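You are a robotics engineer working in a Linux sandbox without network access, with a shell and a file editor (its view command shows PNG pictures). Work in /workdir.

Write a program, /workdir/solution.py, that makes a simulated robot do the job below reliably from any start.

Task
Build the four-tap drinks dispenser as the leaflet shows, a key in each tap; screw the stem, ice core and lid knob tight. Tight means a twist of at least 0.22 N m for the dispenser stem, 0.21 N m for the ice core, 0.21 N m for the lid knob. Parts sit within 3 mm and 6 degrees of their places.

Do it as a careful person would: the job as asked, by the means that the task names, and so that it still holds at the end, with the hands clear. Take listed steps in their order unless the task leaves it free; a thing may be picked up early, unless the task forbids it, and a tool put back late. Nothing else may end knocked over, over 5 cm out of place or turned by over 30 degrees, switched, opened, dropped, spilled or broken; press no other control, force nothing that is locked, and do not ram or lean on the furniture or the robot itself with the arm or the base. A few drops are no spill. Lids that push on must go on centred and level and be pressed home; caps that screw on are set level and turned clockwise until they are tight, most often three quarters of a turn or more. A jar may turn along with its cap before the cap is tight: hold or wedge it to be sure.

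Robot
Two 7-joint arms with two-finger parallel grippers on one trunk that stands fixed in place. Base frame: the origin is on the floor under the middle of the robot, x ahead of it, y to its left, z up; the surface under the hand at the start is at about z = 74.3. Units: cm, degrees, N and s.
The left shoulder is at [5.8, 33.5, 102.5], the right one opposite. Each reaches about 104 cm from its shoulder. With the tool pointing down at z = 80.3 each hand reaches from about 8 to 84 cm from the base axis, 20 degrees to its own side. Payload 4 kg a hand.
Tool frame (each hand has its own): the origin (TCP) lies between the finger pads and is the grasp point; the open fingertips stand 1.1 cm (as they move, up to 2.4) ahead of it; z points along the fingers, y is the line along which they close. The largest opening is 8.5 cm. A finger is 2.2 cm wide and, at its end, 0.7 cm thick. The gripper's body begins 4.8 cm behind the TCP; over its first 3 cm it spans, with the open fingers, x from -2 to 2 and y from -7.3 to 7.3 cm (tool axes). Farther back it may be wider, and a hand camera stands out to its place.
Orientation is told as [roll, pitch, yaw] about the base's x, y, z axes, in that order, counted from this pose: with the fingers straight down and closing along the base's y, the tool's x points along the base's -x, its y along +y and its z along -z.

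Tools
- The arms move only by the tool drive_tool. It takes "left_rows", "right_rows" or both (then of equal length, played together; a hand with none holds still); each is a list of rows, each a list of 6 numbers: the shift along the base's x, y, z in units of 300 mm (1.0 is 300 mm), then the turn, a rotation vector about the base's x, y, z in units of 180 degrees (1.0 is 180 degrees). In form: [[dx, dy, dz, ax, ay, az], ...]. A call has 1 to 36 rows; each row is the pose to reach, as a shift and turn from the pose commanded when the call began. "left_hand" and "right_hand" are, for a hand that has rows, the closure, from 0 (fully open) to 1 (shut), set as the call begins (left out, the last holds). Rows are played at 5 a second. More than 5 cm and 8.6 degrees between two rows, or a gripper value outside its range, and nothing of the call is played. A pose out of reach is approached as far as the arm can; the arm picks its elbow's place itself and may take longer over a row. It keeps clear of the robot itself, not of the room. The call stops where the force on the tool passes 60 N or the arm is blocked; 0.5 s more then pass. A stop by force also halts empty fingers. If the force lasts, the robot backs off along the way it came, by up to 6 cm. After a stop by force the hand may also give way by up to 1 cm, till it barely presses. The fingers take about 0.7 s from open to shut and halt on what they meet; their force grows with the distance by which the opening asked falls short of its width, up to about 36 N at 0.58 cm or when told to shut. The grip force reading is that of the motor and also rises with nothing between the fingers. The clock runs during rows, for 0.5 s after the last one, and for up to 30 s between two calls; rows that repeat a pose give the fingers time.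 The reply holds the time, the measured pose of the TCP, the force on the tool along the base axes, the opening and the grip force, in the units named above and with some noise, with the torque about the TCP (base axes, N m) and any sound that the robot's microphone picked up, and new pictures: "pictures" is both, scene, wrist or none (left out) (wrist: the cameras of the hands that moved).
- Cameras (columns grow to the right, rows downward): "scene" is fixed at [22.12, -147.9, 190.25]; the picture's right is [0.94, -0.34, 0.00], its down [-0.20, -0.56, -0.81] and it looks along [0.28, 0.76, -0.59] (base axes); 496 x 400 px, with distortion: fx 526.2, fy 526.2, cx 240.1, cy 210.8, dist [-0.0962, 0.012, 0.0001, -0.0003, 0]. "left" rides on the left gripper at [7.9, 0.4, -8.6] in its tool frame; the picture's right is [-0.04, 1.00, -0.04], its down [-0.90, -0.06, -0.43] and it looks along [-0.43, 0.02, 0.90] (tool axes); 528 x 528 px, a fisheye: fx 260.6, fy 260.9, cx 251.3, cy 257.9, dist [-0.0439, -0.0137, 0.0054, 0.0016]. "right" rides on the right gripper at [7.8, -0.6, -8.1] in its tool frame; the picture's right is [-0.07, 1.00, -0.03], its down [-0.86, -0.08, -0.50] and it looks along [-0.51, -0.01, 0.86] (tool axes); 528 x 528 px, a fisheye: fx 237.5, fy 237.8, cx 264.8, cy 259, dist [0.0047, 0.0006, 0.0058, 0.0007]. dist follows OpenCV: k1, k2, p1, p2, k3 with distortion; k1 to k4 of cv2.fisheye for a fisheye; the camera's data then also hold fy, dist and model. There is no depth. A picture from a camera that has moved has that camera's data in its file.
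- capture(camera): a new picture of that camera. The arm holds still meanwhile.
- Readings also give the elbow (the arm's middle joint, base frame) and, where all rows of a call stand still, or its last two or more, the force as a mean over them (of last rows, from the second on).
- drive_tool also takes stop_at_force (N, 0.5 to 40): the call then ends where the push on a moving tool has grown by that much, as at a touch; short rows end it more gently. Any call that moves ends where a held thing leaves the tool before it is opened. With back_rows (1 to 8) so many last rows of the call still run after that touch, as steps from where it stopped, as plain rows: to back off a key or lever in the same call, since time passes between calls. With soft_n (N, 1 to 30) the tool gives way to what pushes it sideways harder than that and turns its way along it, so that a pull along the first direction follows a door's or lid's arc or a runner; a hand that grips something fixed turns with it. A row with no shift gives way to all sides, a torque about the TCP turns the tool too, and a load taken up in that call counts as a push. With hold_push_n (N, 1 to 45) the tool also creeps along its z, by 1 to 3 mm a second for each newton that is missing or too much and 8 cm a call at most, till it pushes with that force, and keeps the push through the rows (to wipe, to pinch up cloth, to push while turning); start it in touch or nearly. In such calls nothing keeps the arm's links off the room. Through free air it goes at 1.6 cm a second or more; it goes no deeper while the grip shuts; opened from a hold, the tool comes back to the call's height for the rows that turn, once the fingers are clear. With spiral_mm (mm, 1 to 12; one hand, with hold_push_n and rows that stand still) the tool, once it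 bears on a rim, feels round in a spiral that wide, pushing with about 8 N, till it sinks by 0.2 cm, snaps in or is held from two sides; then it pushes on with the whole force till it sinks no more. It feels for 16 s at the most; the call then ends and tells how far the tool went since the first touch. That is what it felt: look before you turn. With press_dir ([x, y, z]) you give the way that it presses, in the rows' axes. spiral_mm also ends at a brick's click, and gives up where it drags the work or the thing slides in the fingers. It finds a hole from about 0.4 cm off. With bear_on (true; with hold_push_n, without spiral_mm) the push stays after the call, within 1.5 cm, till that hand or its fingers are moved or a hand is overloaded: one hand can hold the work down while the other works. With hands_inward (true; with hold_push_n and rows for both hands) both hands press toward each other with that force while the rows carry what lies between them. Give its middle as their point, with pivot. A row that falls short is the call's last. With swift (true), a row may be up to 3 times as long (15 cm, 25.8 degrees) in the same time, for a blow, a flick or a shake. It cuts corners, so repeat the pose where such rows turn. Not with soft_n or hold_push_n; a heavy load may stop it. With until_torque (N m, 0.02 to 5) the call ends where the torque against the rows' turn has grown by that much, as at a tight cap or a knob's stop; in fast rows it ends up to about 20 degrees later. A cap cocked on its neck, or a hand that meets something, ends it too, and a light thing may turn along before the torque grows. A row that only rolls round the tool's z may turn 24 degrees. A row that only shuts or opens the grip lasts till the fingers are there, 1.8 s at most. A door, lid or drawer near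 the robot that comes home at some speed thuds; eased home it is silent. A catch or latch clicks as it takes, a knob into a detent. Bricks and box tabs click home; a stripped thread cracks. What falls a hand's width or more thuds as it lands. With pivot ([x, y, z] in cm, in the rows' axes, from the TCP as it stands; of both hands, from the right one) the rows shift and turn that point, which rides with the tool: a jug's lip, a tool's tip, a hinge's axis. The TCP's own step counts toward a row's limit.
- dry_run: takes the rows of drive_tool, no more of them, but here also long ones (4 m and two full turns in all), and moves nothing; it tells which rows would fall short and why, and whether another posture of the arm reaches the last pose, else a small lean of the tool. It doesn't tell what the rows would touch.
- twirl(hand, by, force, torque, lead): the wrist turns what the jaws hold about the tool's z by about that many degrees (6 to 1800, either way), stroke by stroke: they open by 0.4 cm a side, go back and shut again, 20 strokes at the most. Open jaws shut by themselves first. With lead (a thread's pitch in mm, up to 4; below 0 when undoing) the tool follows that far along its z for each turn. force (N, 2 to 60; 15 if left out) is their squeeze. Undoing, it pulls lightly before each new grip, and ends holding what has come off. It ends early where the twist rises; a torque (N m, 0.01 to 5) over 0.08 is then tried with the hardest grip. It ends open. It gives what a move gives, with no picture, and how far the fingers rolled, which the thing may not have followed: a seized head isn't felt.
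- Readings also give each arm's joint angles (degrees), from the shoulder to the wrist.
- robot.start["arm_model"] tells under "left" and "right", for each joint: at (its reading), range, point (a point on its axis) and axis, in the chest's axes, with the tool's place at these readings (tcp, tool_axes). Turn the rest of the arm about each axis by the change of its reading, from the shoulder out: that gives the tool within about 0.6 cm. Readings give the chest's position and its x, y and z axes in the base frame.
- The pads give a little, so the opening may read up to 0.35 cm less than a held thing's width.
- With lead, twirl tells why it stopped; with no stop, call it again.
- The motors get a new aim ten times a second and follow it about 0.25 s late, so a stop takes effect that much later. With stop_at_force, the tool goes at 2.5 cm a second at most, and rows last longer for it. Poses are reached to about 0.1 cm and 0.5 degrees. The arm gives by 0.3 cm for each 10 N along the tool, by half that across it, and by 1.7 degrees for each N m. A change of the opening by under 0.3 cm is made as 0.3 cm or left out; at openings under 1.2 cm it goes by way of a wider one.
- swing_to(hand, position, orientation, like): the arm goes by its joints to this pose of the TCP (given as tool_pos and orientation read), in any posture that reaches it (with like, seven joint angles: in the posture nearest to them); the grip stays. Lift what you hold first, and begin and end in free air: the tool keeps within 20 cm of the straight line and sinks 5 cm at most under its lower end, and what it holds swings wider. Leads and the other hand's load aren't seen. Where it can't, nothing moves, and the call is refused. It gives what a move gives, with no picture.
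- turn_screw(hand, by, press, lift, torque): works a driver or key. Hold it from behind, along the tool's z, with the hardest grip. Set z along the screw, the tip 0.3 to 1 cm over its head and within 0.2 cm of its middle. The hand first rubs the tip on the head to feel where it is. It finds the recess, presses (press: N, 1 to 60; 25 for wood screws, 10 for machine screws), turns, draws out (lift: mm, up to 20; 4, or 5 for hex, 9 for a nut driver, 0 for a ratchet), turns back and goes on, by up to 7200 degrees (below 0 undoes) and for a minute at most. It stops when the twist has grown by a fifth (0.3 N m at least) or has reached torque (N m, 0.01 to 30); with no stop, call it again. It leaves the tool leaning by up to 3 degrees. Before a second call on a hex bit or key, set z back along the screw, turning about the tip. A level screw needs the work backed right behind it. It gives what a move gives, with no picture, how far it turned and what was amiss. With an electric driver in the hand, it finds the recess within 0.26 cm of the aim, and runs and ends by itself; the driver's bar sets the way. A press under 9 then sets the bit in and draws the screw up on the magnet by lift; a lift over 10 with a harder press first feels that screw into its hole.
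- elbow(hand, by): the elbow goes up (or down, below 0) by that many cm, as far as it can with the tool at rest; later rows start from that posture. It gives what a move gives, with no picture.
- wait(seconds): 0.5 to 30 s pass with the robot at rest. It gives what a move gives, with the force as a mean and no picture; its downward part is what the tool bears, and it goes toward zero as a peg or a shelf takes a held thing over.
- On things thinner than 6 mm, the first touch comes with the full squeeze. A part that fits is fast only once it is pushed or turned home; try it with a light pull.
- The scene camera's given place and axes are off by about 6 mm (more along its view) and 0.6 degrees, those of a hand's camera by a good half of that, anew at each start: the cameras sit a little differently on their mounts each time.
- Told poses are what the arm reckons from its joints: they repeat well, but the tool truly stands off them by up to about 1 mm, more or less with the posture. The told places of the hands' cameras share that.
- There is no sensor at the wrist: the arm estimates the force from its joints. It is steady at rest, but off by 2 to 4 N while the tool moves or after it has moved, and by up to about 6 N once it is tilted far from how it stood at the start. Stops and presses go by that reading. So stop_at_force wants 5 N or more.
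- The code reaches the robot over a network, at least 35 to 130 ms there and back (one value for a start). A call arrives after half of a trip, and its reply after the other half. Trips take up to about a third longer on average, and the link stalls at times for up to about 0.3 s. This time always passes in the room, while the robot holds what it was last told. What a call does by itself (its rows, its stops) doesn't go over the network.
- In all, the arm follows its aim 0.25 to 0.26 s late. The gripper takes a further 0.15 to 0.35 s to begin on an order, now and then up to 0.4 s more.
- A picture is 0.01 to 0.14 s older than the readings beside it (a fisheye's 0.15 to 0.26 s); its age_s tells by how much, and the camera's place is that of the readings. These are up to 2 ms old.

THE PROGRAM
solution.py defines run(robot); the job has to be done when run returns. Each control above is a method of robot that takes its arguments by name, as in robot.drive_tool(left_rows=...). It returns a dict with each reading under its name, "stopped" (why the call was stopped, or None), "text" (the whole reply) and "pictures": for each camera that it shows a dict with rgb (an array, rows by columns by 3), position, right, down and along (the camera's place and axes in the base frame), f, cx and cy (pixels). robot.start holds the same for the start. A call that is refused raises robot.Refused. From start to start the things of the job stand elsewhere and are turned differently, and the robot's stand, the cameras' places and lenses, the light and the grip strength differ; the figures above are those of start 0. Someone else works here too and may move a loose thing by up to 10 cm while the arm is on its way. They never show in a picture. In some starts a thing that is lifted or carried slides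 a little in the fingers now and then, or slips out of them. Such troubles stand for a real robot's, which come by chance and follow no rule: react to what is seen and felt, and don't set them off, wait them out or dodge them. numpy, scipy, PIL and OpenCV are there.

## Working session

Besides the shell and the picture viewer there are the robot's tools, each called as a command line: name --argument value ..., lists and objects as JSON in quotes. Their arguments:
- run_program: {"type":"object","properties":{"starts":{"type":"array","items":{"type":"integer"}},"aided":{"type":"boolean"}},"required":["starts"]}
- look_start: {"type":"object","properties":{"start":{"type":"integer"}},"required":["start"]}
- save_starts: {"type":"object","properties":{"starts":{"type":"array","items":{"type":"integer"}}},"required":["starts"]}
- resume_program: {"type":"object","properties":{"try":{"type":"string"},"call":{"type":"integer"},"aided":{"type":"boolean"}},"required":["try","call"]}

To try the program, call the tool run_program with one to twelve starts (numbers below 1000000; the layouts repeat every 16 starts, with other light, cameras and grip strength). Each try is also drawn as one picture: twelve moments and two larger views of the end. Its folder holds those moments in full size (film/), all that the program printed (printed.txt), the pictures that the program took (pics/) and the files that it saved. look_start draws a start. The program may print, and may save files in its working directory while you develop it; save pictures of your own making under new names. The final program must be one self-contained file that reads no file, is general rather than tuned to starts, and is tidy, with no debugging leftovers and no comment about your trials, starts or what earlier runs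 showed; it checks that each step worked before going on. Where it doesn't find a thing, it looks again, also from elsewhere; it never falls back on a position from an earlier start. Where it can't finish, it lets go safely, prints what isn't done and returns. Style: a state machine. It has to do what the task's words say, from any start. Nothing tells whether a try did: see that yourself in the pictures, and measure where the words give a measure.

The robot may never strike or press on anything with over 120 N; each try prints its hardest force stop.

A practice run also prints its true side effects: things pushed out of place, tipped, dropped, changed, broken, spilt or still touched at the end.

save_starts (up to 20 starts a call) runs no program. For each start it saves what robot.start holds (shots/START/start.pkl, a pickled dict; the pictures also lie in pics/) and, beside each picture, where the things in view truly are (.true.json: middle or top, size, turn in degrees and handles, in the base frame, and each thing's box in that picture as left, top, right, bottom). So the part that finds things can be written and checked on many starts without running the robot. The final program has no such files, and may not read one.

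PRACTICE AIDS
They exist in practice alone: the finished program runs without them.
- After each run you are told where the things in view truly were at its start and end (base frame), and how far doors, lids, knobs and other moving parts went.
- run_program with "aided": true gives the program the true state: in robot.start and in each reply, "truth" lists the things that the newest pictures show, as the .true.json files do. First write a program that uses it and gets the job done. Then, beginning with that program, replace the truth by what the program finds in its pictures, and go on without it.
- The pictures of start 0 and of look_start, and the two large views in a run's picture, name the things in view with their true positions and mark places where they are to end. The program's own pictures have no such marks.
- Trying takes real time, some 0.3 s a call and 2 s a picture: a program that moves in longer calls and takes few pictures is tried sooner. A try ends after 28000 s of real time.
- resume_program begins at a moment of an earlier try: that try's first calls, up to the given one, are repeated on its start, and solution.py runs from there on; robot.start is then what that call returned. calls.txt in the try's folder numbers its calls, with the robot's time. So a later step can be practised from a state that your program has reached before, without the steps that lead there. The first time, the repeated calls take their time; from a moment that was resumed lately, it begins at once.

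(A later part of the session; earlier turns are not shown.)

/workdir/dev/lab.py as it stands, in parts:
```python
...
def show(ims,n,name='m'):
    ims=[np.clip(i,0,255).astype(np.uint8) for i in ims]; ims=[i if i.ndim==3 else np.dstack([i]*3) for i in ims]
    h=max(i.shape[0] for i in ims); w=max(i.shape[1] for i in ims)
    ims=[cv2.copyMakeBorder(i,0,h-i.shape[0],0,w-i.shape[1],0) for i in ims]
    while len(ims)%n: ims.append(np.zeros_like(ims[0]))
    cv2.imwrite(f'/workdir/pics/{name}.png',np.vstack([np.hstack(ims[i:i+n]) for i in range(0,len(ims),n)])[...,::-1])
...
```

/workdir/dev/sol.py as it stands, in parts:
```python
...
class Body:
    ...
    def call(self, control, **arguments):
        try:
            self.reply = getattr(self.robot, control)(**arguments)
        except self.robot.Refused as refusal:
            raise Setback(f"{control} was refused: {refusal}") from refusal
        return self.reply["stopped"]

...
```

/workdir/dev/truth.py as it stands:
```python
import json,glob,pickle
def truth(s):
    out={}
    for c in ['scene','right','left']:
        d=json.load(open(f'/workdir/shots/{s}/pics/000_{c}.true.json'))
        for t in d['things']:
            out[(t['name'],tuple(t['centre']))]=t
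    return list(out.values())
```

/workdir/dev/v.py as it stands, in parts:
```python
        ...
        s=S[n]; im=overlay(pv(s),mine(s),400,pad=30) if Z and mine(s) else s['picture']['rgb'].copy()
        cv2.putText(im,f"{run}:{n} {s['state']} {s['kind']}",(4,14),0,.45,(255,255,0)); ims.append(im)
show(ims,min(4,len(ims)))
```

View /workdir/runs/060_start92/film.png

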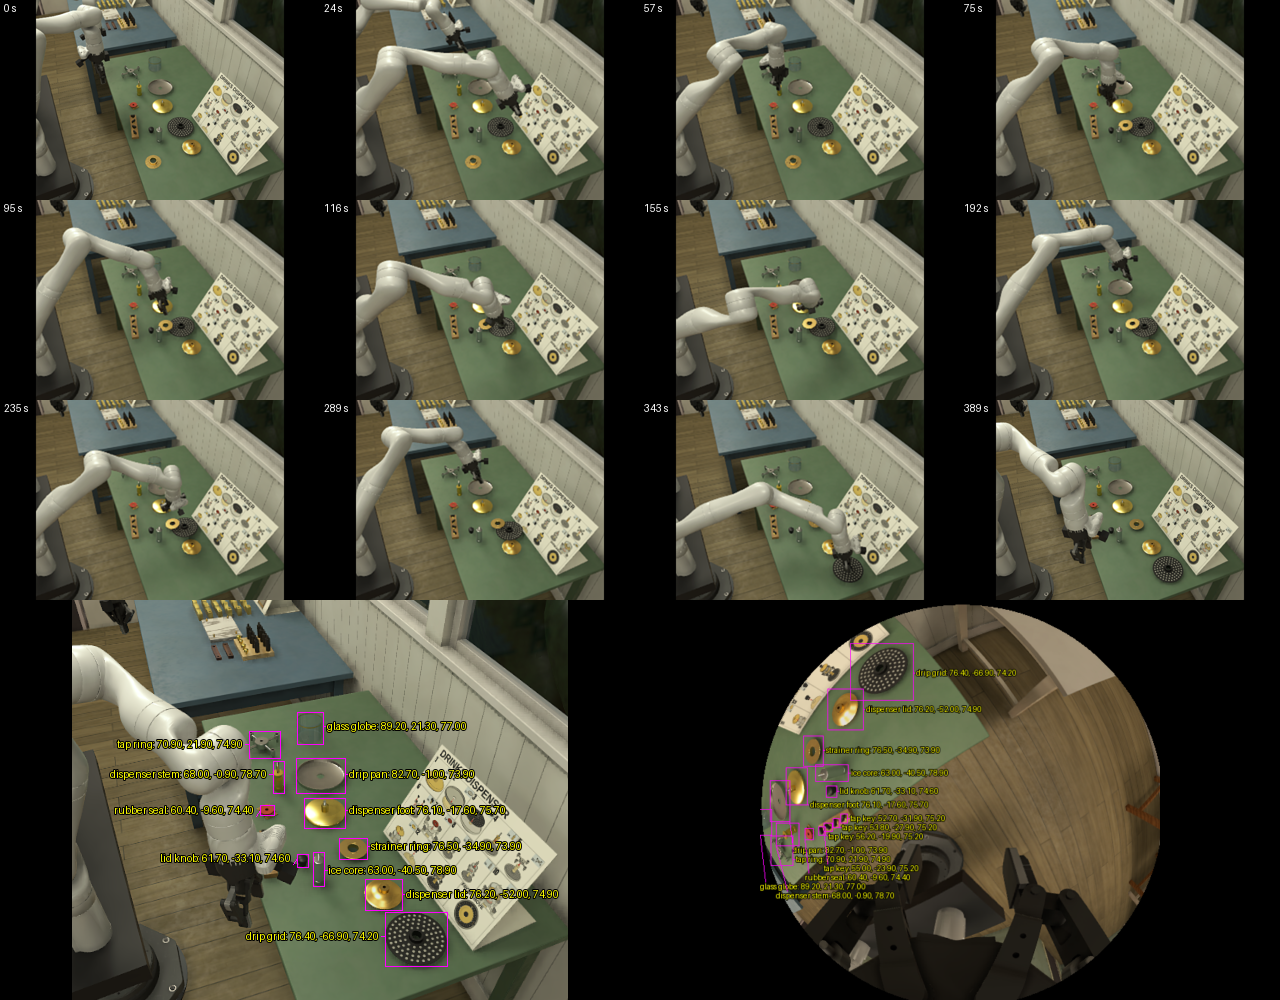

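```bash
cd /workdir; ls runs/060_start92/pics | grep png | tr '\n' ' ' | cut -c1-1500; cat dev/harness.py; cat dev/lab.py
```

```text
000_left.png 000_right.png 000_scene.png 005_left.png 005_right.png 006_left.png 006_right.png 007_left.png 007_right.png 009_left.png 009_right.png 010_left.png 010_right.png 012_left.png 012_right.png 013_left.png 013_right.png 017_right.png 019_right.png 023_right.png 024_right.png 025_right.png 029_right.png 031_right.png 032_right.png 034_right.png 036_right.png 040_right.png 044_right.png 045_right.png 046_right.png 048_right.png 050_right.png 053_right.png 057_right.png 059_right.png 060_right.png 061_right.png 063_right.png 066_right.png 070_right.png 072_right.png 073_right.png 074_right.png 076_right.png 077_right.png 078_right.png 080_right.png 083_right.png 085_right.png 086_right.png 087_right.png 089_right.png 092_right.png 096_right.png 097_right.png 098_right.png 099_right.png 101_right.png 104_right.png 107_right.png 109_right.png 110_right.png 111_right.png 113_right.png 114_right.png 115_right.png 119_right.png 120_right.png 121_right.png 126_right.png 127_right.png 128_right.png 133_right.png 134_right.png 136_right.png 137_right.png 138_right.png 141_right.png 


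# ================================================================ practice harness (not part of the program)
import pickle, os, traceback, time as _time
_LOG = open('log.txt', 'w', buffering=1)
_NAMES = {'dispenser foot':'foot','tap key':'key','rubber seal':'seal','glass globe':'globe','strainer ring':'strainer','dispenser lid':'lid','dispenser stem':'stem','lid knob':'knob'}
np.set_printoptions(precision=2, suppress=True, linewidth=200)
import builtins
def _log(*a): builtins.print(*a, file=_LOG)
def print(t):
    _log('PRINT', t)
    if t.startswith(('Not done', 'The disp')): builtins.print(t[:40])
_ST = dict(n=0, shots=0, b=None, state='', truth=None)
_call = Body.call
def call(self, control, **a):
    _ST['n'] += 1
    try: return _call(self, control, **a)
    finally:
        r = self.reply; h = a.get('hand') or ('right' if 'right_rows' in a else 'left')
        if r.get('pictures'): _ST['truth'] = r.get('truth')
        extra = {k: v for k, v in r.items() if not k.startswith(('left', 'right', 'chest', 'time_s', 'text', 'truth', 'pictures', 'stopped', 'stops so', 'arm_model'))}
        opts = {k: v for k, v in a.items() if not k.startswith(('left', 'right', 'pictures', 'hand', 'like', 'position', 'orientation'))}
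        _log(f"   c{_ST['n']} t{r['time_s']} {h[0]} {len(a.get(h + '_rows', [])) or control} {opts or ''} {r[h + '_tool_pos']} {r[h + '_orientation']} F{r[h + '_ft_force']} T{r[h + '_ft_torque']} g{r[h + '_finger_gap']}/{r[h + '_grasp_force']} q{np.round(r[h + '_joint angles']).astype(int).tolist()} {r['stopped'] or ''} {extra or ''}".replace(', ', ' '))
Body.call = call
_view = Arm.view
def view(self):
    b = _ST['b']; v = _view(self); v.number = _ST['shots']; _ST['shots'] += 1
    with open('shots.pk', 'ab') as f:
        pickle.dump(dict(side=self.side, picture=dict(self.body.reply['pictures'][self.side]), tool=self.pose, gap=self.gap, truth=self.body.reply.get('truth'), mount=self.mount.copy(), state=_ST['state'], call=_ST['n'],
                         kind=b.move.thing.kind if b.move else None, held=b.held, goal=b.move.goal if b.move else None, size=b.scene.size if b.scene else 1, z=b.scene.table.z if b.scene else 0,
                         things=[(t.kind, t.pose, 'b' if t in b.scene.built else 'l' if t in b.scene.loose else 'f', bool(b.move) and t is b.move.thing) for t in b.scene.things] if b.scene else []), f)
    return v
Arm.view = view
def _err(t):
    c = [x for x in _ST['truth'] or [] if _NAMES.get(x['name'], x['name']) == t.kind]
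    if not c: return ''
    x = min(c, key=lambda x: np.linalg.norm(x['centre'] - t.middle))
    return f"err{t.middle - x['centre']} tilt {x['tilt']}"
_settle = settle
def settle(thing, views, *a, **k):
    r = _settle(thing, views, *a, **k)
    if _ST['state'] not in ('survey', 'find') and (not _ST.get('rev') or r.match < .3): _log(f"   fit v{[v.number for v in views]} {r.kind} m{r.match:.2f} d{r.at - thing.at} {_err(r)}")
    return r
_review = Scene.review
def review(self, *a):
    _ST['rev'] = 1; _review(self, *a); _ST['rev'] = 0
Scene.review = review
_refit = refit_held
def refit_held(thing, view, *a):
    r = _refit(thing, view, *a); R = view.tool[:3, :3]
    _log(f"   hold v{view.number} {r.kind} m{match(thing, [view]):.2f} {_err(thing)}" + ('' if r is thing else f" SLID m{r.match:.2f} d{(r.middle - thing.middle) @ R} a{turn_vector(r.pose[:3, :3] @ thing.pose[:3, :3].T) @ R} {_err(r)}"))
    return r
def _wrap(name):
    f = getattr(Builder, name)
    def g(self):
        _ST['b'] = self; _ST['state'] = name; t0 = _time.process_time()
        try: r = f(self)
        except Exception as e:
            _log(f'!! {name} {self.step.kind}: {e!r}')
            if not isinstance(e, Setback): _log(traceback.format_exc())
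            raise
        m = self.move
        if name == 'survey': _log('SURVEY', round(self.scene.size, 3), round(self.scene.table.z, 2), [a.mount for a in self.body.arms], ' '.join(f'{t.kind[-4:]} {t.match:.2f}' for t in self.scene.things))
        elif name == 'plan' and r is State.APPROACH: _log(f"PLAN {m.thing.kind} {m.arm.side} {m.thing.at} -> {'seat' if m.to_seat else 'spot'} {m.goal[:3, 3]} tilt {np.linalg.norm(yaw_and_tilt(m.grip)[1]):.0f} cost {m.cost:.1f}")
        elif name in ('find', 'recover'): _log(f' {name.upper()} -> {r.name} cpu {_time.process_time() - t0:.0f}')
        return r
    setattr(Builder, name, g)
for _s in State:
    if hasattr(Builder, _s.name.lower()): _wrap(_s.name.lower())
_regain = Scene.regain
def regain(self, views):
    before = list(self.things); _regain(self, views)
    for t in self.things:
        if t not in before: _log(f" FOUND v{[v.number for v in views]} {t.kind} m{t.match:.2f} lean {lean(t.pose):.0f} rise {t.floor - self.table.z:.1f} {_err(t)}")
Scene.regain = regain
_play = Body.play
def play(self, paths, pictures='none', **o):
    b = _ST['b']
    if 'rng' not in _ST:
        _ST['rng'] = np.random.default_rng(int(np.asarray(self.robot.start['pictures']['scene']['rgb']).sum())); _ST['drops'] = list(_ST['rng'].permutation(_DROPS))[:_NDROPS]
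    if _ST['state'] == 'aim' and b.move.thing.kind in _ST['drops'] and lean(b.origin) < 4 and len(paths[b.arm]) > 6:
        rng, arm, path = _ST['rng'], b.arm, paths[b.arm]; _ST['drops'].remove(b.move.thing.kind)
        k = int(rng.integers(2, min(9, len(path) - 2)))
        tip = turned(path[k], heading(rng.uniform(0, 360)) * rng.choice([0, 8, 20]))
        _play(self, {arm: path[:k + 1] + straight(path[k], tip)})
        arm.ask_gap(b.move.width + 1.5)
        try: _play(self, {arm: [shifted(tip, (path[k + 1] - path[k])[:3, 3] * s) for s in (0.5, 1, 1.5)] + [shifted(tip, (path[k + 1] - path[k])[:3, 3] * 1.5)] * 3})
        except Slipped: pass
        _log(f'DROP {b.move.thing.kind} row {k} from {b.carried().at}')
        raise Slipped('dropped')
    return _play(self, paths, pictures, **o)
Body.play = play
_rk = Scene.review_keys
def review_keys(self, views):
    _ST['state'] = 'find'; _rk(self, views); _ST['state'] = 'inspect'; ring = self.named('tap ring'); T = _ST['truth'] or []
    r = [t for t in T if t['name'] == 'tap ring']
    _log(f" KEYS v{[v.number for v in views]} ring {wrap(bearing(ring.pose[:3, 0]) - r[0]['yaw'], 90) if r else 0:.1f}", *[f"{bearing(k.at - ring.at):.0f}:{wrap(bearing(k.pose[:3, 0]) - bearing(ring.pose[:3, 0]), 90):.1f}/" + ''.join(f"{wrap(t['yaw'] - r[0]['yaw'], 90):.0f}" for t in T if r and t['name'] == 'tap key' and np.linalg.norm(t['centre'] - k.middle) < 1) for k in self.built if k.kind == 'key'])
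Scene.review_keys = review_keys
import sys,pickle,glob,os; sys.path.insert(0,'/workdir/dev')
from sol import *
import sol
np.set_printoptions(precision=2,suppress=True,linewidth=200)
def shots(run): return pickle.load(open(f'/workdir/runs/{run}/shots.pkl','rb'))
def view(s,mount=np.zeros(6)):
    if 'picture' in s: return View(s['picture'],s['side'],s['tool'],s['gap'],mount)
    h=s['cam']; r=s['read']
    return View(s,h,frame(r[h+'_tool_pos'],Rotation.from_euler('xyz',r[h+'_orientation'],degrees=True).as_matrix()@FINGERS_DOWN),r[h+'_finger_gap'],mount)
def show(ims,n,name='m'):
    ims=[np.clip(i,0,255).astype(np.uint8) for i in ims]; ims=[i if i.ndim==3 else np.dstack([i]*3) for i in ims]
    h=max(i.shape[0] for i in ims); w=max(i.shape[1] for i in ims)
    ims=[cv2.copyMakeBorder(i,0,h-i.shape[0],0,w-i.shape[1],0) for i in ims]
    while len(ims)%n: ims.append(np.zeros_like(ims[0]))
    cv2.imwrite(f'/workdir/pics/{name}.png',np.vstack([np.hstack(ims[i:i+n]) for i in range(0,len(ims),n)])[...,::-1])
NAMES={'dispenser foot':'foot','drip pan':'drip pan','drip grid':'drip grid','tap ring':'tap ring','tap key':'key','rubber seal':'seal','glass globe':'globe','strainer ring':'strainer','dispenser lid':'lid','dispenser stem':'stem','ice core':'ice core','lid knob':'knob','key block':'key block'}
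from truth import truth
def true_size(s):
    T={t['name']:t for t in truth(s)}; T0={t['name']:t for t in truth(0)}
    f=lambda T:sum(T[n]['size'][0] for n in('drip pan','drip grid','tap ring','dispenser foot','dispenser lid','glass globe'))+T['ice core']['size'][2]+T['dispenser stem']['size'][2]
    return f(T)/f(T0)
def true_things(tr,size):
    return [Thing(NAMES[t['name']],frame([*t['centre'][:2],t['foot_top_z'][0]],turn(UP*t['yaw'])),size) for t in tr if t['name'] in NAMES]
def overlay(v,things,px=440,others=(),pad=14):
    P=np.vstack([v.project(t.point(t.shape.skin)) for t in things[:1]]); lo=P.min(0)-pad; hi=P.max(0)+pad; w=(hi-lo).max(); lo=(lo+hi)/2-w/2; k=px/w
    im=cv2.warpAffine(v.rgb,np.array([[k,0,-lo[0]*k],[0,k,-lo[1]*k]]),(px,px),flags=cv2.INTER_CUBIC); im=np.clip(im,0,255).astype(np.uint8)
    for t,col in zip(things,[(255,0,255),(0,255,255),(255,0,0)]*9):
        for p in v.project(t.edges(v,[o for o in others if o is not t])[0]): cv2.circle(im,tuple(np.round((p-lo)*k*8).astype(int)),8,col,-1,cv2.LINE_AA,3)
    return im
def pk(run):
    out=[]; 
    with open(glob.glob(f'/workdir/runs/{run}/shots.pk')[0],'rb') as f:
        while True:
            try: out.append(pickle.load(f))
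            except EOFError: return out
_shots=shots
def shots(run): return _shots(run) if os.path.exists(f'/workdir/runs/{run}/shots.pkl') else [s for s in pk(run) if s['state']=='survey']
def pv(s): return view(s,s['mount'])
def mine(s):
    t=[Thing(k,p,s['size']) for k,p,w,m in s['things'] if m]
    if t and s['held'] is not None: t[0].pose=s['tool']@s['held']
    return t
class FakeRobot:
    start=pickle.load(open('/workdir/shots/0/start.pkl','rb'))
def scene_at(run,n):
    """the scene as believed at picture n of a run"""
    P=pk(run); s=P[n]; S=Scene.__new__(Scene); S.size=s['size']; S.lost=[]
    S.loose,S.built,S.fixtures=([Thing(k,p,s['size']) for k,p,w,m in s['things'] if w==c] for c in 'lbf')
    first=next(x for x in P if x['things']); T=[Thing(k,p,s['size']) for k,p,w,m in first['things']]
    S.table=Table([view(x,next(y['mount'] for y in P[::-1] if y['side']==x['side'])) for x in P if x['state']=='survey'],T[0]); S.table.z=s['z']; S.leaflet=S.table.leaflet(T)
    return S
def thrown_scene(run,n):
    S=scene_at(run,n); T=[t for s in pk(run)[n:n+3] for t in s['truth'] if t['name']=='tap key']
    S.loose=[t for t in S.loose if t.kind!='key']; S.built=[t for t in S.built if t.kind!='key' or any(np.linalg.norm(x['centre']-t.middle)<1.5 for x in T)]
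    return S
```

```bash
cd /workdir/dev; cat > p.py <<'E'
"""p.py run:call,call..: saved pictures of an unaided run"""
from lab import *
ims=[]
for a in sys.argv[1:]:
    run,ns=a.split(':')
    for n in ns.split(','):
        f=glob.glob(f"/workdir/runs/{run.replace('_','_start')}/pics/{int(n):03d}_*.png")[0]; im=cv2.imread(f)[...,::-1].copy()
        cv2.putText(im,f"{run}:{n}",(4,14),0,.45,(255,255,0)); ims.append(im)
show(ims,min(4,len(ims)))
E
python p.py 060_92:34,36,40,44,45,50,53,57; ls ../runs/060_start93/pics | grep png | tail -75 | tr '\n' ' '; cat src/50_find.py
```

```text
324_right.png 325_right.png 326_right.png 328_right.png 329_right.png 330_right.png 331_right.png 332_right.png 333_right.png 336_left.png 340_right.png 341_right.png 342_right.png 343_right.png 344_right.png 345_right.png 346_right.png 348_right.png 349_right.png 350_right.png 351_right.png 352_right.png 354_left.png 359_right.png 360_right.png 361_right.png 362_right.png 363_right.png 364_right.png 365_right.png 366_right.png 367_right.png 369_right.png 370_right.png 371_right.png 373_left.png 377_right.png 379_right.png 380_right.png 381_right.png 382_right.png 383_right.png 386_right.png 387_right.png 388_right.png 389_right.png 391_right.png 392_right.png 394_left.png 398_right.png 399_right.png 400_right.png 401_right.png 402_right.png 404_right.png 405_right.png 406_right.png 407_right.png 408_right.png 409_right.png 410_right.png 412_left.png 417_right.png 418_right.png 419_right.png 420_right.png 421_right.png 422_right.png 423_right.png 424_right.png 425_right.png 426_right.png 427_right.png 428_right.png 431_left.png # ---------------------------------------------------------------- finding things

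MAP_LOW, MAP_HIGH, MAP_STEP = np.array([30.0, -96.0]), np.array([118.0, 80.0]), 0.16
PLACES = level_grid(MAP_LOW, MAP_HIGH, 2 * MAP_STEP, 0)
CELLS, LAYER = 320, 0.6
ROUGH_TABLE_HEIGHT = 74.3
LEAST_MATCH = 0.22
ROAMING = 10.0


def find_grid(views, z):
    """The drip grid, known by its crowd of dots."""
    dots = np.vstack([bright_dots(view, np.r_[view.eye[:2], z + DOT_HEIGHT], 22) for view in views])
    if len(dots) < 30:
        return None
    middle = dots[cKDTree(dots).query_ball_point(dots, 7.5, return_length=True).argmax()]
    crowd = dots[np.linalg.norm(dots - middle, axis=1) < 11]
    middle = np.percentile(crowd, (4, 96), axis=0).mean(0)
    grid = Thing("drip grid", frame(middle - DOT_HEIGHT * UP), 1.0)
    readings = [reading for view in best_views(grid, views, 4) if (reading := read_dots(view, grid, 2.5))]
    return max(readings, key=lambda reading: len(reading[1]))[0] if readings else None


def outline_spectra(guess):
    """The Fourier transforms of a thing's level edges as seen from above, by their layer."""
    points, tangents = guess.shape.edges(guess.local(guess.middle + [0.1, 0.1, 200]))
    points, tangents = guess.point(points), tangents @ guess.pose[:3, :3].T
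    across = (tangents[:, 0] - 1j * tangents[:, 1]) ** 2 / len(points)
    index = np.round((points - guess.middle)[:, :2] / MAP_STEP).astype(int)
    layers, spectra = np.round(points[:, 2] / LAYER).astype(int), {}
    for layer in np.unique(layers):
        outline = np.zeros((CELLS, CELLS), np.complex64)
        np.add.at(outline, tuple(index[layers == layer].T), across[layers == layer])
        spectra[layer] = fft.fft2(outline).conj()
    return spectra


class Overhead(dict):
    """The Fourier transforms of a view's edges on level layers round the point under the camera."""

    def __init__(self, view, z):
        super().__init__()
        corner = np.round((view.eye[:2] - MAP_LOW) / (2 * MAP_STEP)).astype(int) - CELLS // 4
        corner = np.clip(corner, 0, np.array(PLACES.shape[:2]) - CELLS // 2)
        low = PLACES[tuple(corner)]
        self.view, self.window = view, tuple(slice(c, c + CELLS // 2) for c in corner)
        self.plane = level_grid(low, low + (CELLS - 0.5) * MAP_STEP, MAP_STEP, 0)
        ground = self.plane[::2, ::2] + z * UP
        clear = ndimage.uniform_filter(sample(view.clear_mask, view.project(ground)), 25)
        self.weight = clear ** 4 * np.exp(-((ground - view.eye)[..., :2] ** 2).sum(-1) / 17 ** 2)

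    def __missing__(self, layer):
        view, pixels = self.view, self.view.project(self.plane + layer * LAYER * UP)
        directions = edge_directions(sample(view.smooth, pixels), view.grain)[1]
        self[layer] = fft.fft2((directions[..., 0] + 1j * directions[..., 1]) * sample(view.clear_mask, pixels))
        return self[layer]

    def votes(self, outline):
        """How well an outline shows at each place of the window."""
        response = fft.ifft2(sum(self[layer] * outline[layer] for layer in outline)).real
        return self.weight * cv2.dilate(response, np.ones((5, 5)))[::2, ::2]


def candidates(guesses, views, allowed, count, ways=1):
    """Guesses moved to the allowed places where their outlines show best, with so many of them to a place."""
    overheads, peaks, found = [Overhead(view, guesses[0].floor) for view in views], [], []
    weights = np.full(allowed.shape, 0.15, np.float32)
    for overhead in overheads:
        weights[overhead.window] += overhead.weight
    for guess in guesses:
        outline, score = outline_spectra(guess), np.zeros_like(weights)
        for overhead in overheads:
            score[overhead.window] += overhead.votes(outline)
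        score = cv2.blur(score / weights, (3, 3)) * allowed
        high = (score == cv2.dilate(score, np.ones((9, 9)))) & (score > 0.02)
        peaks += sorted(zip(score[high], PLACES[high], [guess] * high.sum()), key=lambda peak: -peak[0])[:count]
    for _, spot, guess in sorted(peaks, key=lambda peak: -peak[0]):
        if len(found) < count and sum(np.linalg.norm((other.middle - spot)[:2]) < 2 for other in found) < ways:
            found.append(guess.resting(spot + guess.floor * UP))
    return found


def off_colour(thing, view):
    """From 0 to 2: how unlike the thing's colour the picture is where its main solid should be."""
    skin = thing.shape.solids[0].skin()
    inner = thing.point(0.7 * skin + 0.15 * (skin.min(0) + skin.max(0)))
    tint = np.median(tints(sample(view.smooth, view.project(inner))), axis=0)
    return min(2.0, float((((tint - thing.shape.tint) / [0.25, 0.35, 0.6]) ** 2).sum()))


def unhidden(thing, views, others):
    """The share of a thing's edges in the views that the other things do not hide."""
    return sum(len(thing.edges(view, others)[0]) / (len(thing.edges(view)[0]) + 1) for view in views) / len(views)


def confirm(thing, views, others=()):
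    """The thing where its nearest views place it, each on its own, rated by edges and colour."""
    views = best_views(thing, views, 4)
    if not views:
        return thing.moved(thing.pose)
    fits = [settle(thing, [view], 1.0, others) for view in views]
    found = thing.moved(frame(np.median([fit.at for fit in fits], axis=0), best(fits).pose[:3, :3]))
    found.match = (sum(fit.match for fit in fits) / (len(fits) + 0.2)
                   - 0.1 * np.median([off_colour(fit, view) for fit, view in zip(fits, views)]))
    return found


def key_in(seat, size, view, others):
    """The key that the view shows at a seat, turned as it is; None if it shows the tap's bore better."""
    guesses = [Thing("key from above", pose, size) for pose in yawed(seat, 6)[:30]]
    key = search(guesses, [view], shifts_within(0.35, 0.07), others)[0]
    key = refine(key, [view], np.array([0.1, 0.1, 0, 0, 0, 5]), others)
    bore = settle(Thing("tap", shifted(seat, -TAP_FLOOR * size * UP), size), [view], 0.35)
    return replace(key, kind="key") if key.match > max(bore.match, LEAST_MATCH) else None


def brass_on(grid, views, others):
    """The spot of the drip grid on which something of brass lies, if any, and the views that show that spot."""
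    spots, shown, brass = grid.point(shifts_within(7.8, 0.15) + 2.0 * UP), [], []
    for view in views:
        hidden = [solid.hides(other.local(spots), other.local(view.eye))
                  for other in others for solid in other.shape.solids]
        shown.append(view.sees(spots) & (cKDTree(spots[np.any(hidden, axis=0)]).query(spots)[0] > 0.5))
        yellow = tints(sample(view.smooth, view.project(spots)))[:, 1]
        brass.append(shown[-1] & (yellow > np.median(np.r_[yellow[shown[-1]], BLACK[1]]) + 0.3))
    share = np.sum(brass, axis=0) / (np.sum(shown, axis=0) + 0.3)
    areas = np.array([share[near].sum() * 0.15 ** 2 for near in cKDTree(spots).query_ball_point(spots, 0.9)])
    n = areas.argmax()
    return spots[n], [view for view, seen in zip(views, shown) if seen[n] and areas[n] > 0.4]


def key_on(grid, views, others):
    """A key that lies on the drip grid, if any: its shank shows on the black, and its blade covers the dots."""
    spot, views = brass_on(grid, views, others)
    if not views:
        return None
    spot[2] = grid.point(DOT_HEIGHT * UP)[2]
    guesses = [Thing("key", pose, grid.size).resting(spot + pose[:3, 2] * [0.7, 0.7, 0])
               for pose in yawed(frame(rotation=turn([SHAPES["key"].leans[0], 0, 0])), 10)]
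    keys = [settle(key, views, 0.1, others) for key in search(guesses, views, shifts_within(0.7, 0.1), others, 8)]
    face = shifts_within(1, 0.2, np.array([[1.0, 0, 0], [0, 0, 0.5]])) + [0, 0.3, 2.9]
    for key in keys:
        key.match -= min(tints(sample(view.smooth, view.project(key.point(face))))[:, 2].std() for view in views)
    return best(keys) if best(keys).match > 0.12 else None


def at_rest(thing, z):
    """A thing put down on a level. A key that lies there rests on its collar and its blade."""
    spot = np.r_[thing.middle[:2], z]
    if thing.kind == "key" and 92 < lean(thing.pose) < 116:
        yaw = bearing(thing.pose[:3, 2]) + 90
        thing = thing.moved(frame(rotation=turn(UP * yaw) @ turn([thing.shape.leans[0], 0, 0])))
    return thing.resting(spot)


def standing(kind, z, size):
    """A kind of thing standing on a level, turned in every way that makes a difference."""
    shape = SHAPES[kind]
    yaws = np.arange(0, 360 / shape.folds, shape.turns) if shape.folds else [0]
    return [Thing(kind, frame(z * UP, turn(UP * yaw)), size) for yaw in yaws]


def tumbled(kind, z, size):
    """The ways in which a kind of thing may have come to rest on a level, or on something low that stands there."""
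    shape, guesses = SHAPES[kind], []
    for rise in (0, 1.5, 3.0):
        guesses += standing(kind, z + rise, size)
    for angle in shape.leans:
        count = 1 + int(min(5 * (shape.radius + shape.height), 60) * math.sin(math.radians(angle)))
        spins = np.arange(0, 90, 7.5) if shape.folds > 2 else [0]
        for yaw, spin in product(np.linspace(0, 360, count, endpoint=False), spins):
            thing = Thing(kind, frame(rotation=turn(UP * yaw) @ turn([angle, 0, 0]) @ turn(UP * spin)), size)
            guesses += [thing.resting((z + rise) * UP) for rise in ((0, 1.5, 3.0) if shape.radius < 2.5 else (0,))]
    return guesses


class Table:
    """The table's top, known by its colour, and the leaflet that stands on it."""
    STEP, LEAFLET_AREA, LEAFLET_HEIGHT = 0.5, 100.0, 28.0

    def __init__(self, views, grid):
        self.z = grid.at[2]
        self.ground = level_grid(MAP_LOW, MAP_HIGH, self.STEP, self.z)
        middle = (np.abs(self.ground[..., 0] - grid.at[0]) < 12) & (np.abs(self.ground[..., 1]) < 35)
        votes, total = 0, 0.004
        for side in {view.side for view in views}:
            seen = [self._seen_in(view) for view in views if view.side == side]
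            usual = np.median(np.vstack([tint[middle & (weight > 0.1)] for tint, weight in seen]), axis=0)
            for tint, weight in seen:
                votes += weight * (np.linalg.norm((tint - usual) * [1, 1, 0.15], axis=-1) < 0.11)
                total += weight
        self.bare = (votes / total).astype(np.float32)
        labels, _ = ndimage.label(ndimage.binary_opening(self.bare > 0.5, iterations=3))
        top = (labels == np.bincount(labels[middle & (labels > 0)]).argmax()).astype(np.uint8)
        cv2.fillConvexPoly(top, cv2.convexHull(cv2.findNonZero(top)), 1)
        self.margins = ndimage.distance_transform_edt(np.pad(top, 1))[1:-1, 1:-1].astype(np.float32) * self.STEP

    def _seen_in(self, view):
        pixels = view.project(self.ground)
        return (tints(sample(cv2.blur(view.rgb, (3, 3)), pixels)),
                (sample(view.clear_mask, pixels) > 0.99) * unit(view.eye - self.ground)[..., 2] ** 6)

    def margin(self, points):
        """How far inside the table's edge the points lie."""
        return sample(self.margins, ((points[..., :2] - MAP_LOW) / self.STEP)[..., ::-1])

    def leaflet(self, things):
        """Pillars around whatever covers much of the table and is none of the things."""
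        known = np.vstack([thing.pillars() for thing in things])
        covered = (self.bare < 0.3) & (self.margins > 0) & (room_at(self.ground, known) > 1.5)
        labels, _ = ndimage.label(ndimage.binary_opening(covered, iterations=4))
        large = (labels > 0) & (np.bincount(labels.ravel())[labels] * self.STEP ** 2 > self.LEAFLET_AREA)
        points = self.ground[::6, ::6][ndimage.binary_erosion(large, iterations=3)[::6, ::6]]
        return points[:, [0, 1, 2, 2]] * [1, 1, 0, 1] + [0, 0, 2.5, self.LEAFLET_HEIGHT]


class Scene:
    """What stands where: loose parts, the parts built so far, and the things to leave alone."""
    LARGE = ("foot", "drip pan", "tap ring", "globe", "strainer", "lid", "key block")
    SMALL = ("stem", "ice core", "knob", "seal")

    def __init__(self, views, mounts):
        grid = find_grid(views, ROUGH_TABLE_HEIGHT)
        if grid is None:
            raise Setback("the drip grid was not found")
        grid = Thing(grid.kind, shifted(grid.pose, (ROUGH_TABLE_HEIGHT - grid.at[2]) * UP), 1.0)
        self.size, self.loose, self.built, self.fixtures, self.lost = 1.0, [grid], [], [], []
        self._calibrate(views, mounts)
        self.table, self.leaflet = Table(views, grid), np.zeros((0, 4))
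        self._discover(self.LARGE, views, 3)
        self.leaflet = self.table.leaflet(self.things)
        for _ in range(2):
            self._calibrate(views, mounts)
        self.table.z = grid.at[2]
        self._discover(self.SMALL, views, 8)
        self._find_keys(views)
        if (seal := self.named("seal")) and seal.at[2] > self.table.z + 0.5:
            self.fixtures.append(Thing("seal rest", frame([*seal.at[:2], self.table.z]), self.size))

    def _calibrate(self, views, mounts):
        sightings = [(thing, view, *marks) for thing in self.loose for view in views
                     if thing.shape.tint != GLASS and (marks := read_marks(view, thing))]
        self.size = calibrate(sightings, mounts, self.size)
        for thing in self.things:
            thing.size = self.size
            thing.pose = shifted(thing.pose, (self.loose[0].at[2] - thing.at[2]) * UP)

    def _discover(self, kinds, views, tries):
        """Add a standing thing of each of these kinds, where nothing else stands."""
        allowed, found = (self.table.margin(PLACES) > 1) & (room_at(PLACES, self.pillars()) > 0.8), []
        for kind in kinds:
            rises = [0, SHAPES["seal rest"].height] if kind == "seal" else [0]
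            guesses = [guess for rise in rises for guess in standing(kind, self.table.z + rise * self.size, self.size)]
            found += [confirm(guess, views) for guess in candidates(guesses, views, allowed, tries)]
        self._adopt([thing for thing in found if thing.match > LEAST_MATCH])

    def _adopt(self, found):
        """Add the best find of each kind, unless a better one of another kind has its place."""
        added = []
        for thing in sorted(found, key=lambda thing: -thing.match - 0.02 * thing.shape.radius):
            if all(other.kind != thing.kind and room_at(thing.middle, other.pillars()) > 1 for other in added):
                added.append(thing)
                (self.fixtures if thing.shape.tint == WOOD else self.loose).append(thing)

    def _find_keys(self, views):
        """Add the keys that stand in the key block."""
        block = self.named("key block")
        if block is None or not best_views(block, views, 1):
            return
        block.pose = settle(block, best_views(block, views, 4), 0.8).pose
        for slot in KEY_SLOTS:
            guesses = [key.moved(shifted(key.pose, block.point(slot))) for key in standing("key", 0, self.size)]
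            showing = best_views(guesses[0], views, 4) or views
            key = settle(search(guesses, showing, shifts_within(0.3, 0.1), [block])[0], showing, 0.1, [block])
            if key.certain and "key" in self.missing:
                self.loose.append(key)

    def _find_key_on_grid(self, views):
        """Add a key that has fallen from its tap onto the drip grid."""
        grid = self.named("drip grid")
        if "key" in self.missing and self.named("tap ring") in self.built:
            above = [thing for thing in self.near(grid) if thing.floor > grid.floor]
            self.loose += filter(None, [key_on(grid, views, above)])
            self.lost = [thing for thing in self.lost if thing.kind in self.missing]

    @property
    def things(self):
        return self.built + self.loose + self.fixtures

    @property
    def missing(self):
        """The kinds of which fewer things are known than the job has."""
        needed = Counter([part.kind for part in LEAFLET] + ["key block"])
        return set(needed - Counter(thing.kind for thing in self.things))

    @property
    def key_seats(self):
        """The poses of keys that stand crosswise in the taps."""
        ring = self.named("tap ring")
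        return [frame([*ring.point(tap[:3, 3])[:2], ring.at[2] + TAP_FLOOR * self.size],
                      turn(UP * bearing((ring.pose @ tap)[:3, 1]))) for tap in TAPS]

    def askew(self, limit):
        """The built keys that are more than so many degrees from crosswise, each with its seat."""
        return [(key, seat) for key in self.built if key.kind == "key" for seat in self.key_seats
                if apart(key.pose, seat) < 1 and abs(key.pose[:3, 0] @ seat[:3, 1]) > math.radians(limit)]

    def named(self, kind):
        return next((thing for thing in self.things if thing.kind == kind), None)

    def waiting(self, kind):
        return [thing for thing in self.loose if thing.kind == kind]

    def pillars(self, without=(), roaming=0.0):
        """Pillars around everything; those of loose parts wider by as much as someone may have moved them."""
        return np.vstack([self.leaflet] + [thing.pillars() + [0, 0, roaming * (thing in self.loose), 0]
                                           for thing in self.things if thing not in without]
                         + [thing.pillars() + [0, 0, ROAMING, 0] for thing in self.lost if roaming])

    def roof(self, thing):
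        """The built parts that hang over a thing, if it lies in or right beside the drip pan."""
        return [other for other in self.built if thing.middle[2] < min(other.floor - 1, self.table.z + 8)
                and apart(other.pose, thing.pose) < 9 + thing.radius]

    def near(self, thing):
        """The things that may hide some of a thing."""
        return [other for other in self.things if other is not thing and (rise := other.top[2] - thing.floor) > 0.2
                and np.linalg.norm((thing.middle - other.middle)[:2]) < thing.radius + other.radius + rise]

    def build(self, thing):
        self.loose.remove(thing)
        self.built.append(thing)

    def with_built(self, thing, pose):
        """The scene as it would be with a loose part built in at a pose."""
        scene = copy(self)
        scene.loose = [other for other in self.loose if other is not thing]
        scene.built = self.built + [thing.moved(pose)]
        return scene

    def lose(self, thing):
        """Note that a thing is no longer where it was. A key at the block casts doubt on all that stands there."""
        doubtful, block = [thing], self.named("key block")
        if thing.kind == "key" and block and room_at(thing.middle, block.pillars()) < 1:
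            doubtful = [block] + [key for key in self.waiting("key") if room_at(key.middle, block.pillars()) < 1]
        self.lost += doubtful
        for things in (self.built, self.loose, self.fixtures):
            things[:] = [other for other in things if other not in doubtful]

    def follow(self, thing, view):
        """Put a loose thing exactly where the view shows it. In the shade of the dispenser it shows but faintly."""
        seen = settle(thing, [view], 1.0, self.near(thing))
        if not seen.certain and thing.kind != "key":
            seen = settle(thing, [view], 3.0, self.near(thing))
        least = LEAST_MATCH * (0.6 if self.roof(thing) else 1) + 0.1 * apart(seen.pose, thing.pose)
        if not seen.certain and seen.match < least:
            raise Setback("it is not where it was")
        thing.pose = seen.pose

    def review(self, views, without=()):
        """Lose the loose parts that these views should show well, and do not."""
        for thing in [thing for thing in self.loose if thing.kind != "key" and thing not in without]:
            good = [view for view in best_views(thing, views, 3) if unit(view.eye - thing.middle)[2] > 0.6
                    and unhidden(thing, [view], self.near(thing)) > 0.7]
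            if good and max(settle(thing, [view], 0.6, self.near(thing)).match for view in good) < LEAST_MATCH:
                self.lose(thing)

    def review_keys(self, views):
        """From a view of each tap: how the ring is turned now, which taps have a key, and how these are turned."""
        ring, hiding = self.named("tap ring"), [thing for thing in self.built if thing.kind != "key"]
        guesses = [ring.moved(turned(ring.pose, UP * angle)) for angle in range(-45, 45)]
        ring.pose = settle(search(guesses, views, shifts_within(0.2, 0.1), hiding)[0], views, 0.1, hiding).pose
        self.built, self.lost = list(hiding), [thing for thing in self.lost if thing.kind != "key"]
        for seat, view in zip(self.key_seats, views):
            if key := key_in(seat, self.size, view, hiding):
                self.built.append(key.moved(frame(seat[:3, 3], key.pose[:3, :3])))
            else:
                self.lost.append(Thing("key", frame([*seat[:2, 3], self.table.z]), self.size))
        self._find_key_on_grid(views)

    def rated(self, guesses, views):
        """Fits from guesses at a stray thing, rated by edges and colour."""
        found = []
        for guess in guesses:
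            if len(showing := best_views(guess, views, 3)) < 2:
                continue
            others = self.near(guess)
            thing = locate(guess, showing, others)
            if thing.kind == "key" and any(thing.share_inside(other) > 1 / 3 for other in others):
                continue
            thing.match *= min(1.0, unhidden(thing, showing, others) / 0.6)
            thing.match -= 0.1 * np.median([off_colour(thing, view) for view in showing])
            if lean(thing.pose) < (4 if thing.at[2] < self.table.z + 0.35 else 1.5):
                thing.pose = uprighted(thing.pose, thing.middle)
            rise = thing.floor - self.table.z
            if rise < (0.8 if thing.kind == "globe" else 0.35):
                thing.pose = at_rest(thing, self.table.z).pose
            known = [other for other in self.things if other.kind == thing.kind]
            if rise > -0.6 and all(np.linalg.norm(thing.middle - other.middle) > 2 for other in known):
                found.append(thing)
        return found

    def strays(self, kind, views):
        """Rated fits of a kind of thing, however it has come to rest."""
        ways = tumbled(kind, self.table.z, self.size)
        allowed = (self.table.margin(PLACES) > 1) & (room_at(PLACES, self.leaflet) > 0)
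        guesses = candidates(ways, views, allowed, 18, ways=3) + [thing for thing in self.lost if thing.kind == kind]
        if SHAPES[kind].radius < 2.5:
            guesses += candidates(ways, views, allowed & (room_at(PLACES, self.pillars()) > 0), 6, ways=2)
        found = self.rated(guesses, views)
        if found and (first := best(found)).match > LEAST_MATCH:
            guesses = [way.resting(np.r_[first.middle[:2], way.floor])
                       for way in ways if abs(way.floor - first.floor) < 1]
            showing = best_views(first, views, 3) or views
            found += self.rated(search(guesses, showing, shifts_within(0.9, 0.15), keep=3), views)
        return found

    def regain(self, views):
        """Add the missing things that these views show."""
        if "key block" in self.missing:
            self._discover(["key block"], views, 3)
            self._find_keys(views)
        self._find_key_on_grid(views)
        self._adopt([thing for kind in sorted(self.missing - {"key block"})
                     for thing in self.strays(kind, views) if thing.certain])
```

View /workdir/pics/m.png

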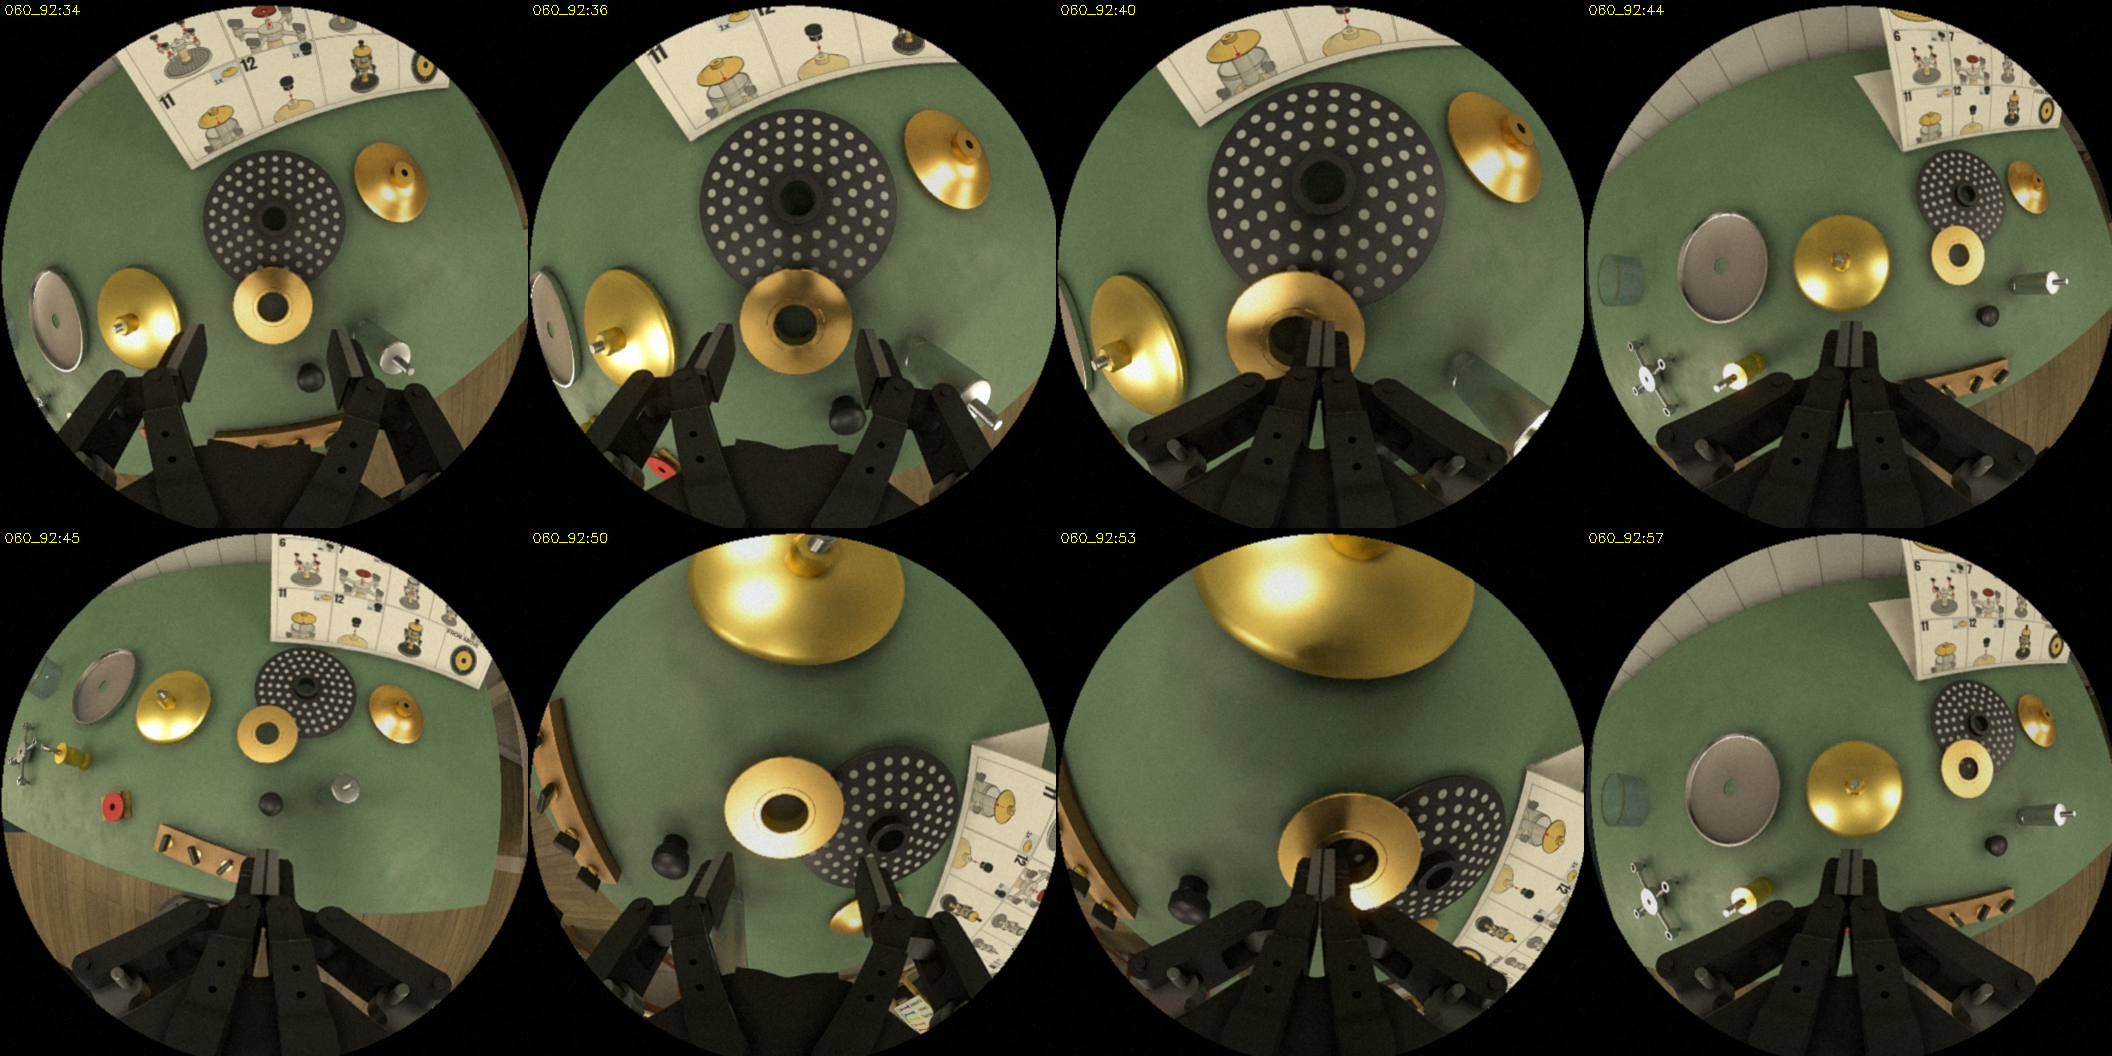

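```bash
cd /workdir/dev; ls ../runs/060_start93/pics | grep png | tail -125 | head -50 | sed 's/_right.png//' | tr '\n' ' '; python p.py 060_93:340,341,342,343,344,345,346,348
```

```text
176 177 182 183 186 187 188 193 197 201 204_left.png 207_left.png 208_left.png 209_left.png 214_left.png 216 217 220 221 225 226 227 228 230 233 234 235 283 284 285 286 288 297 299 300 301 302 303 304 305 309 310 311 312 313 314 317_left.png 321 322 323 
```

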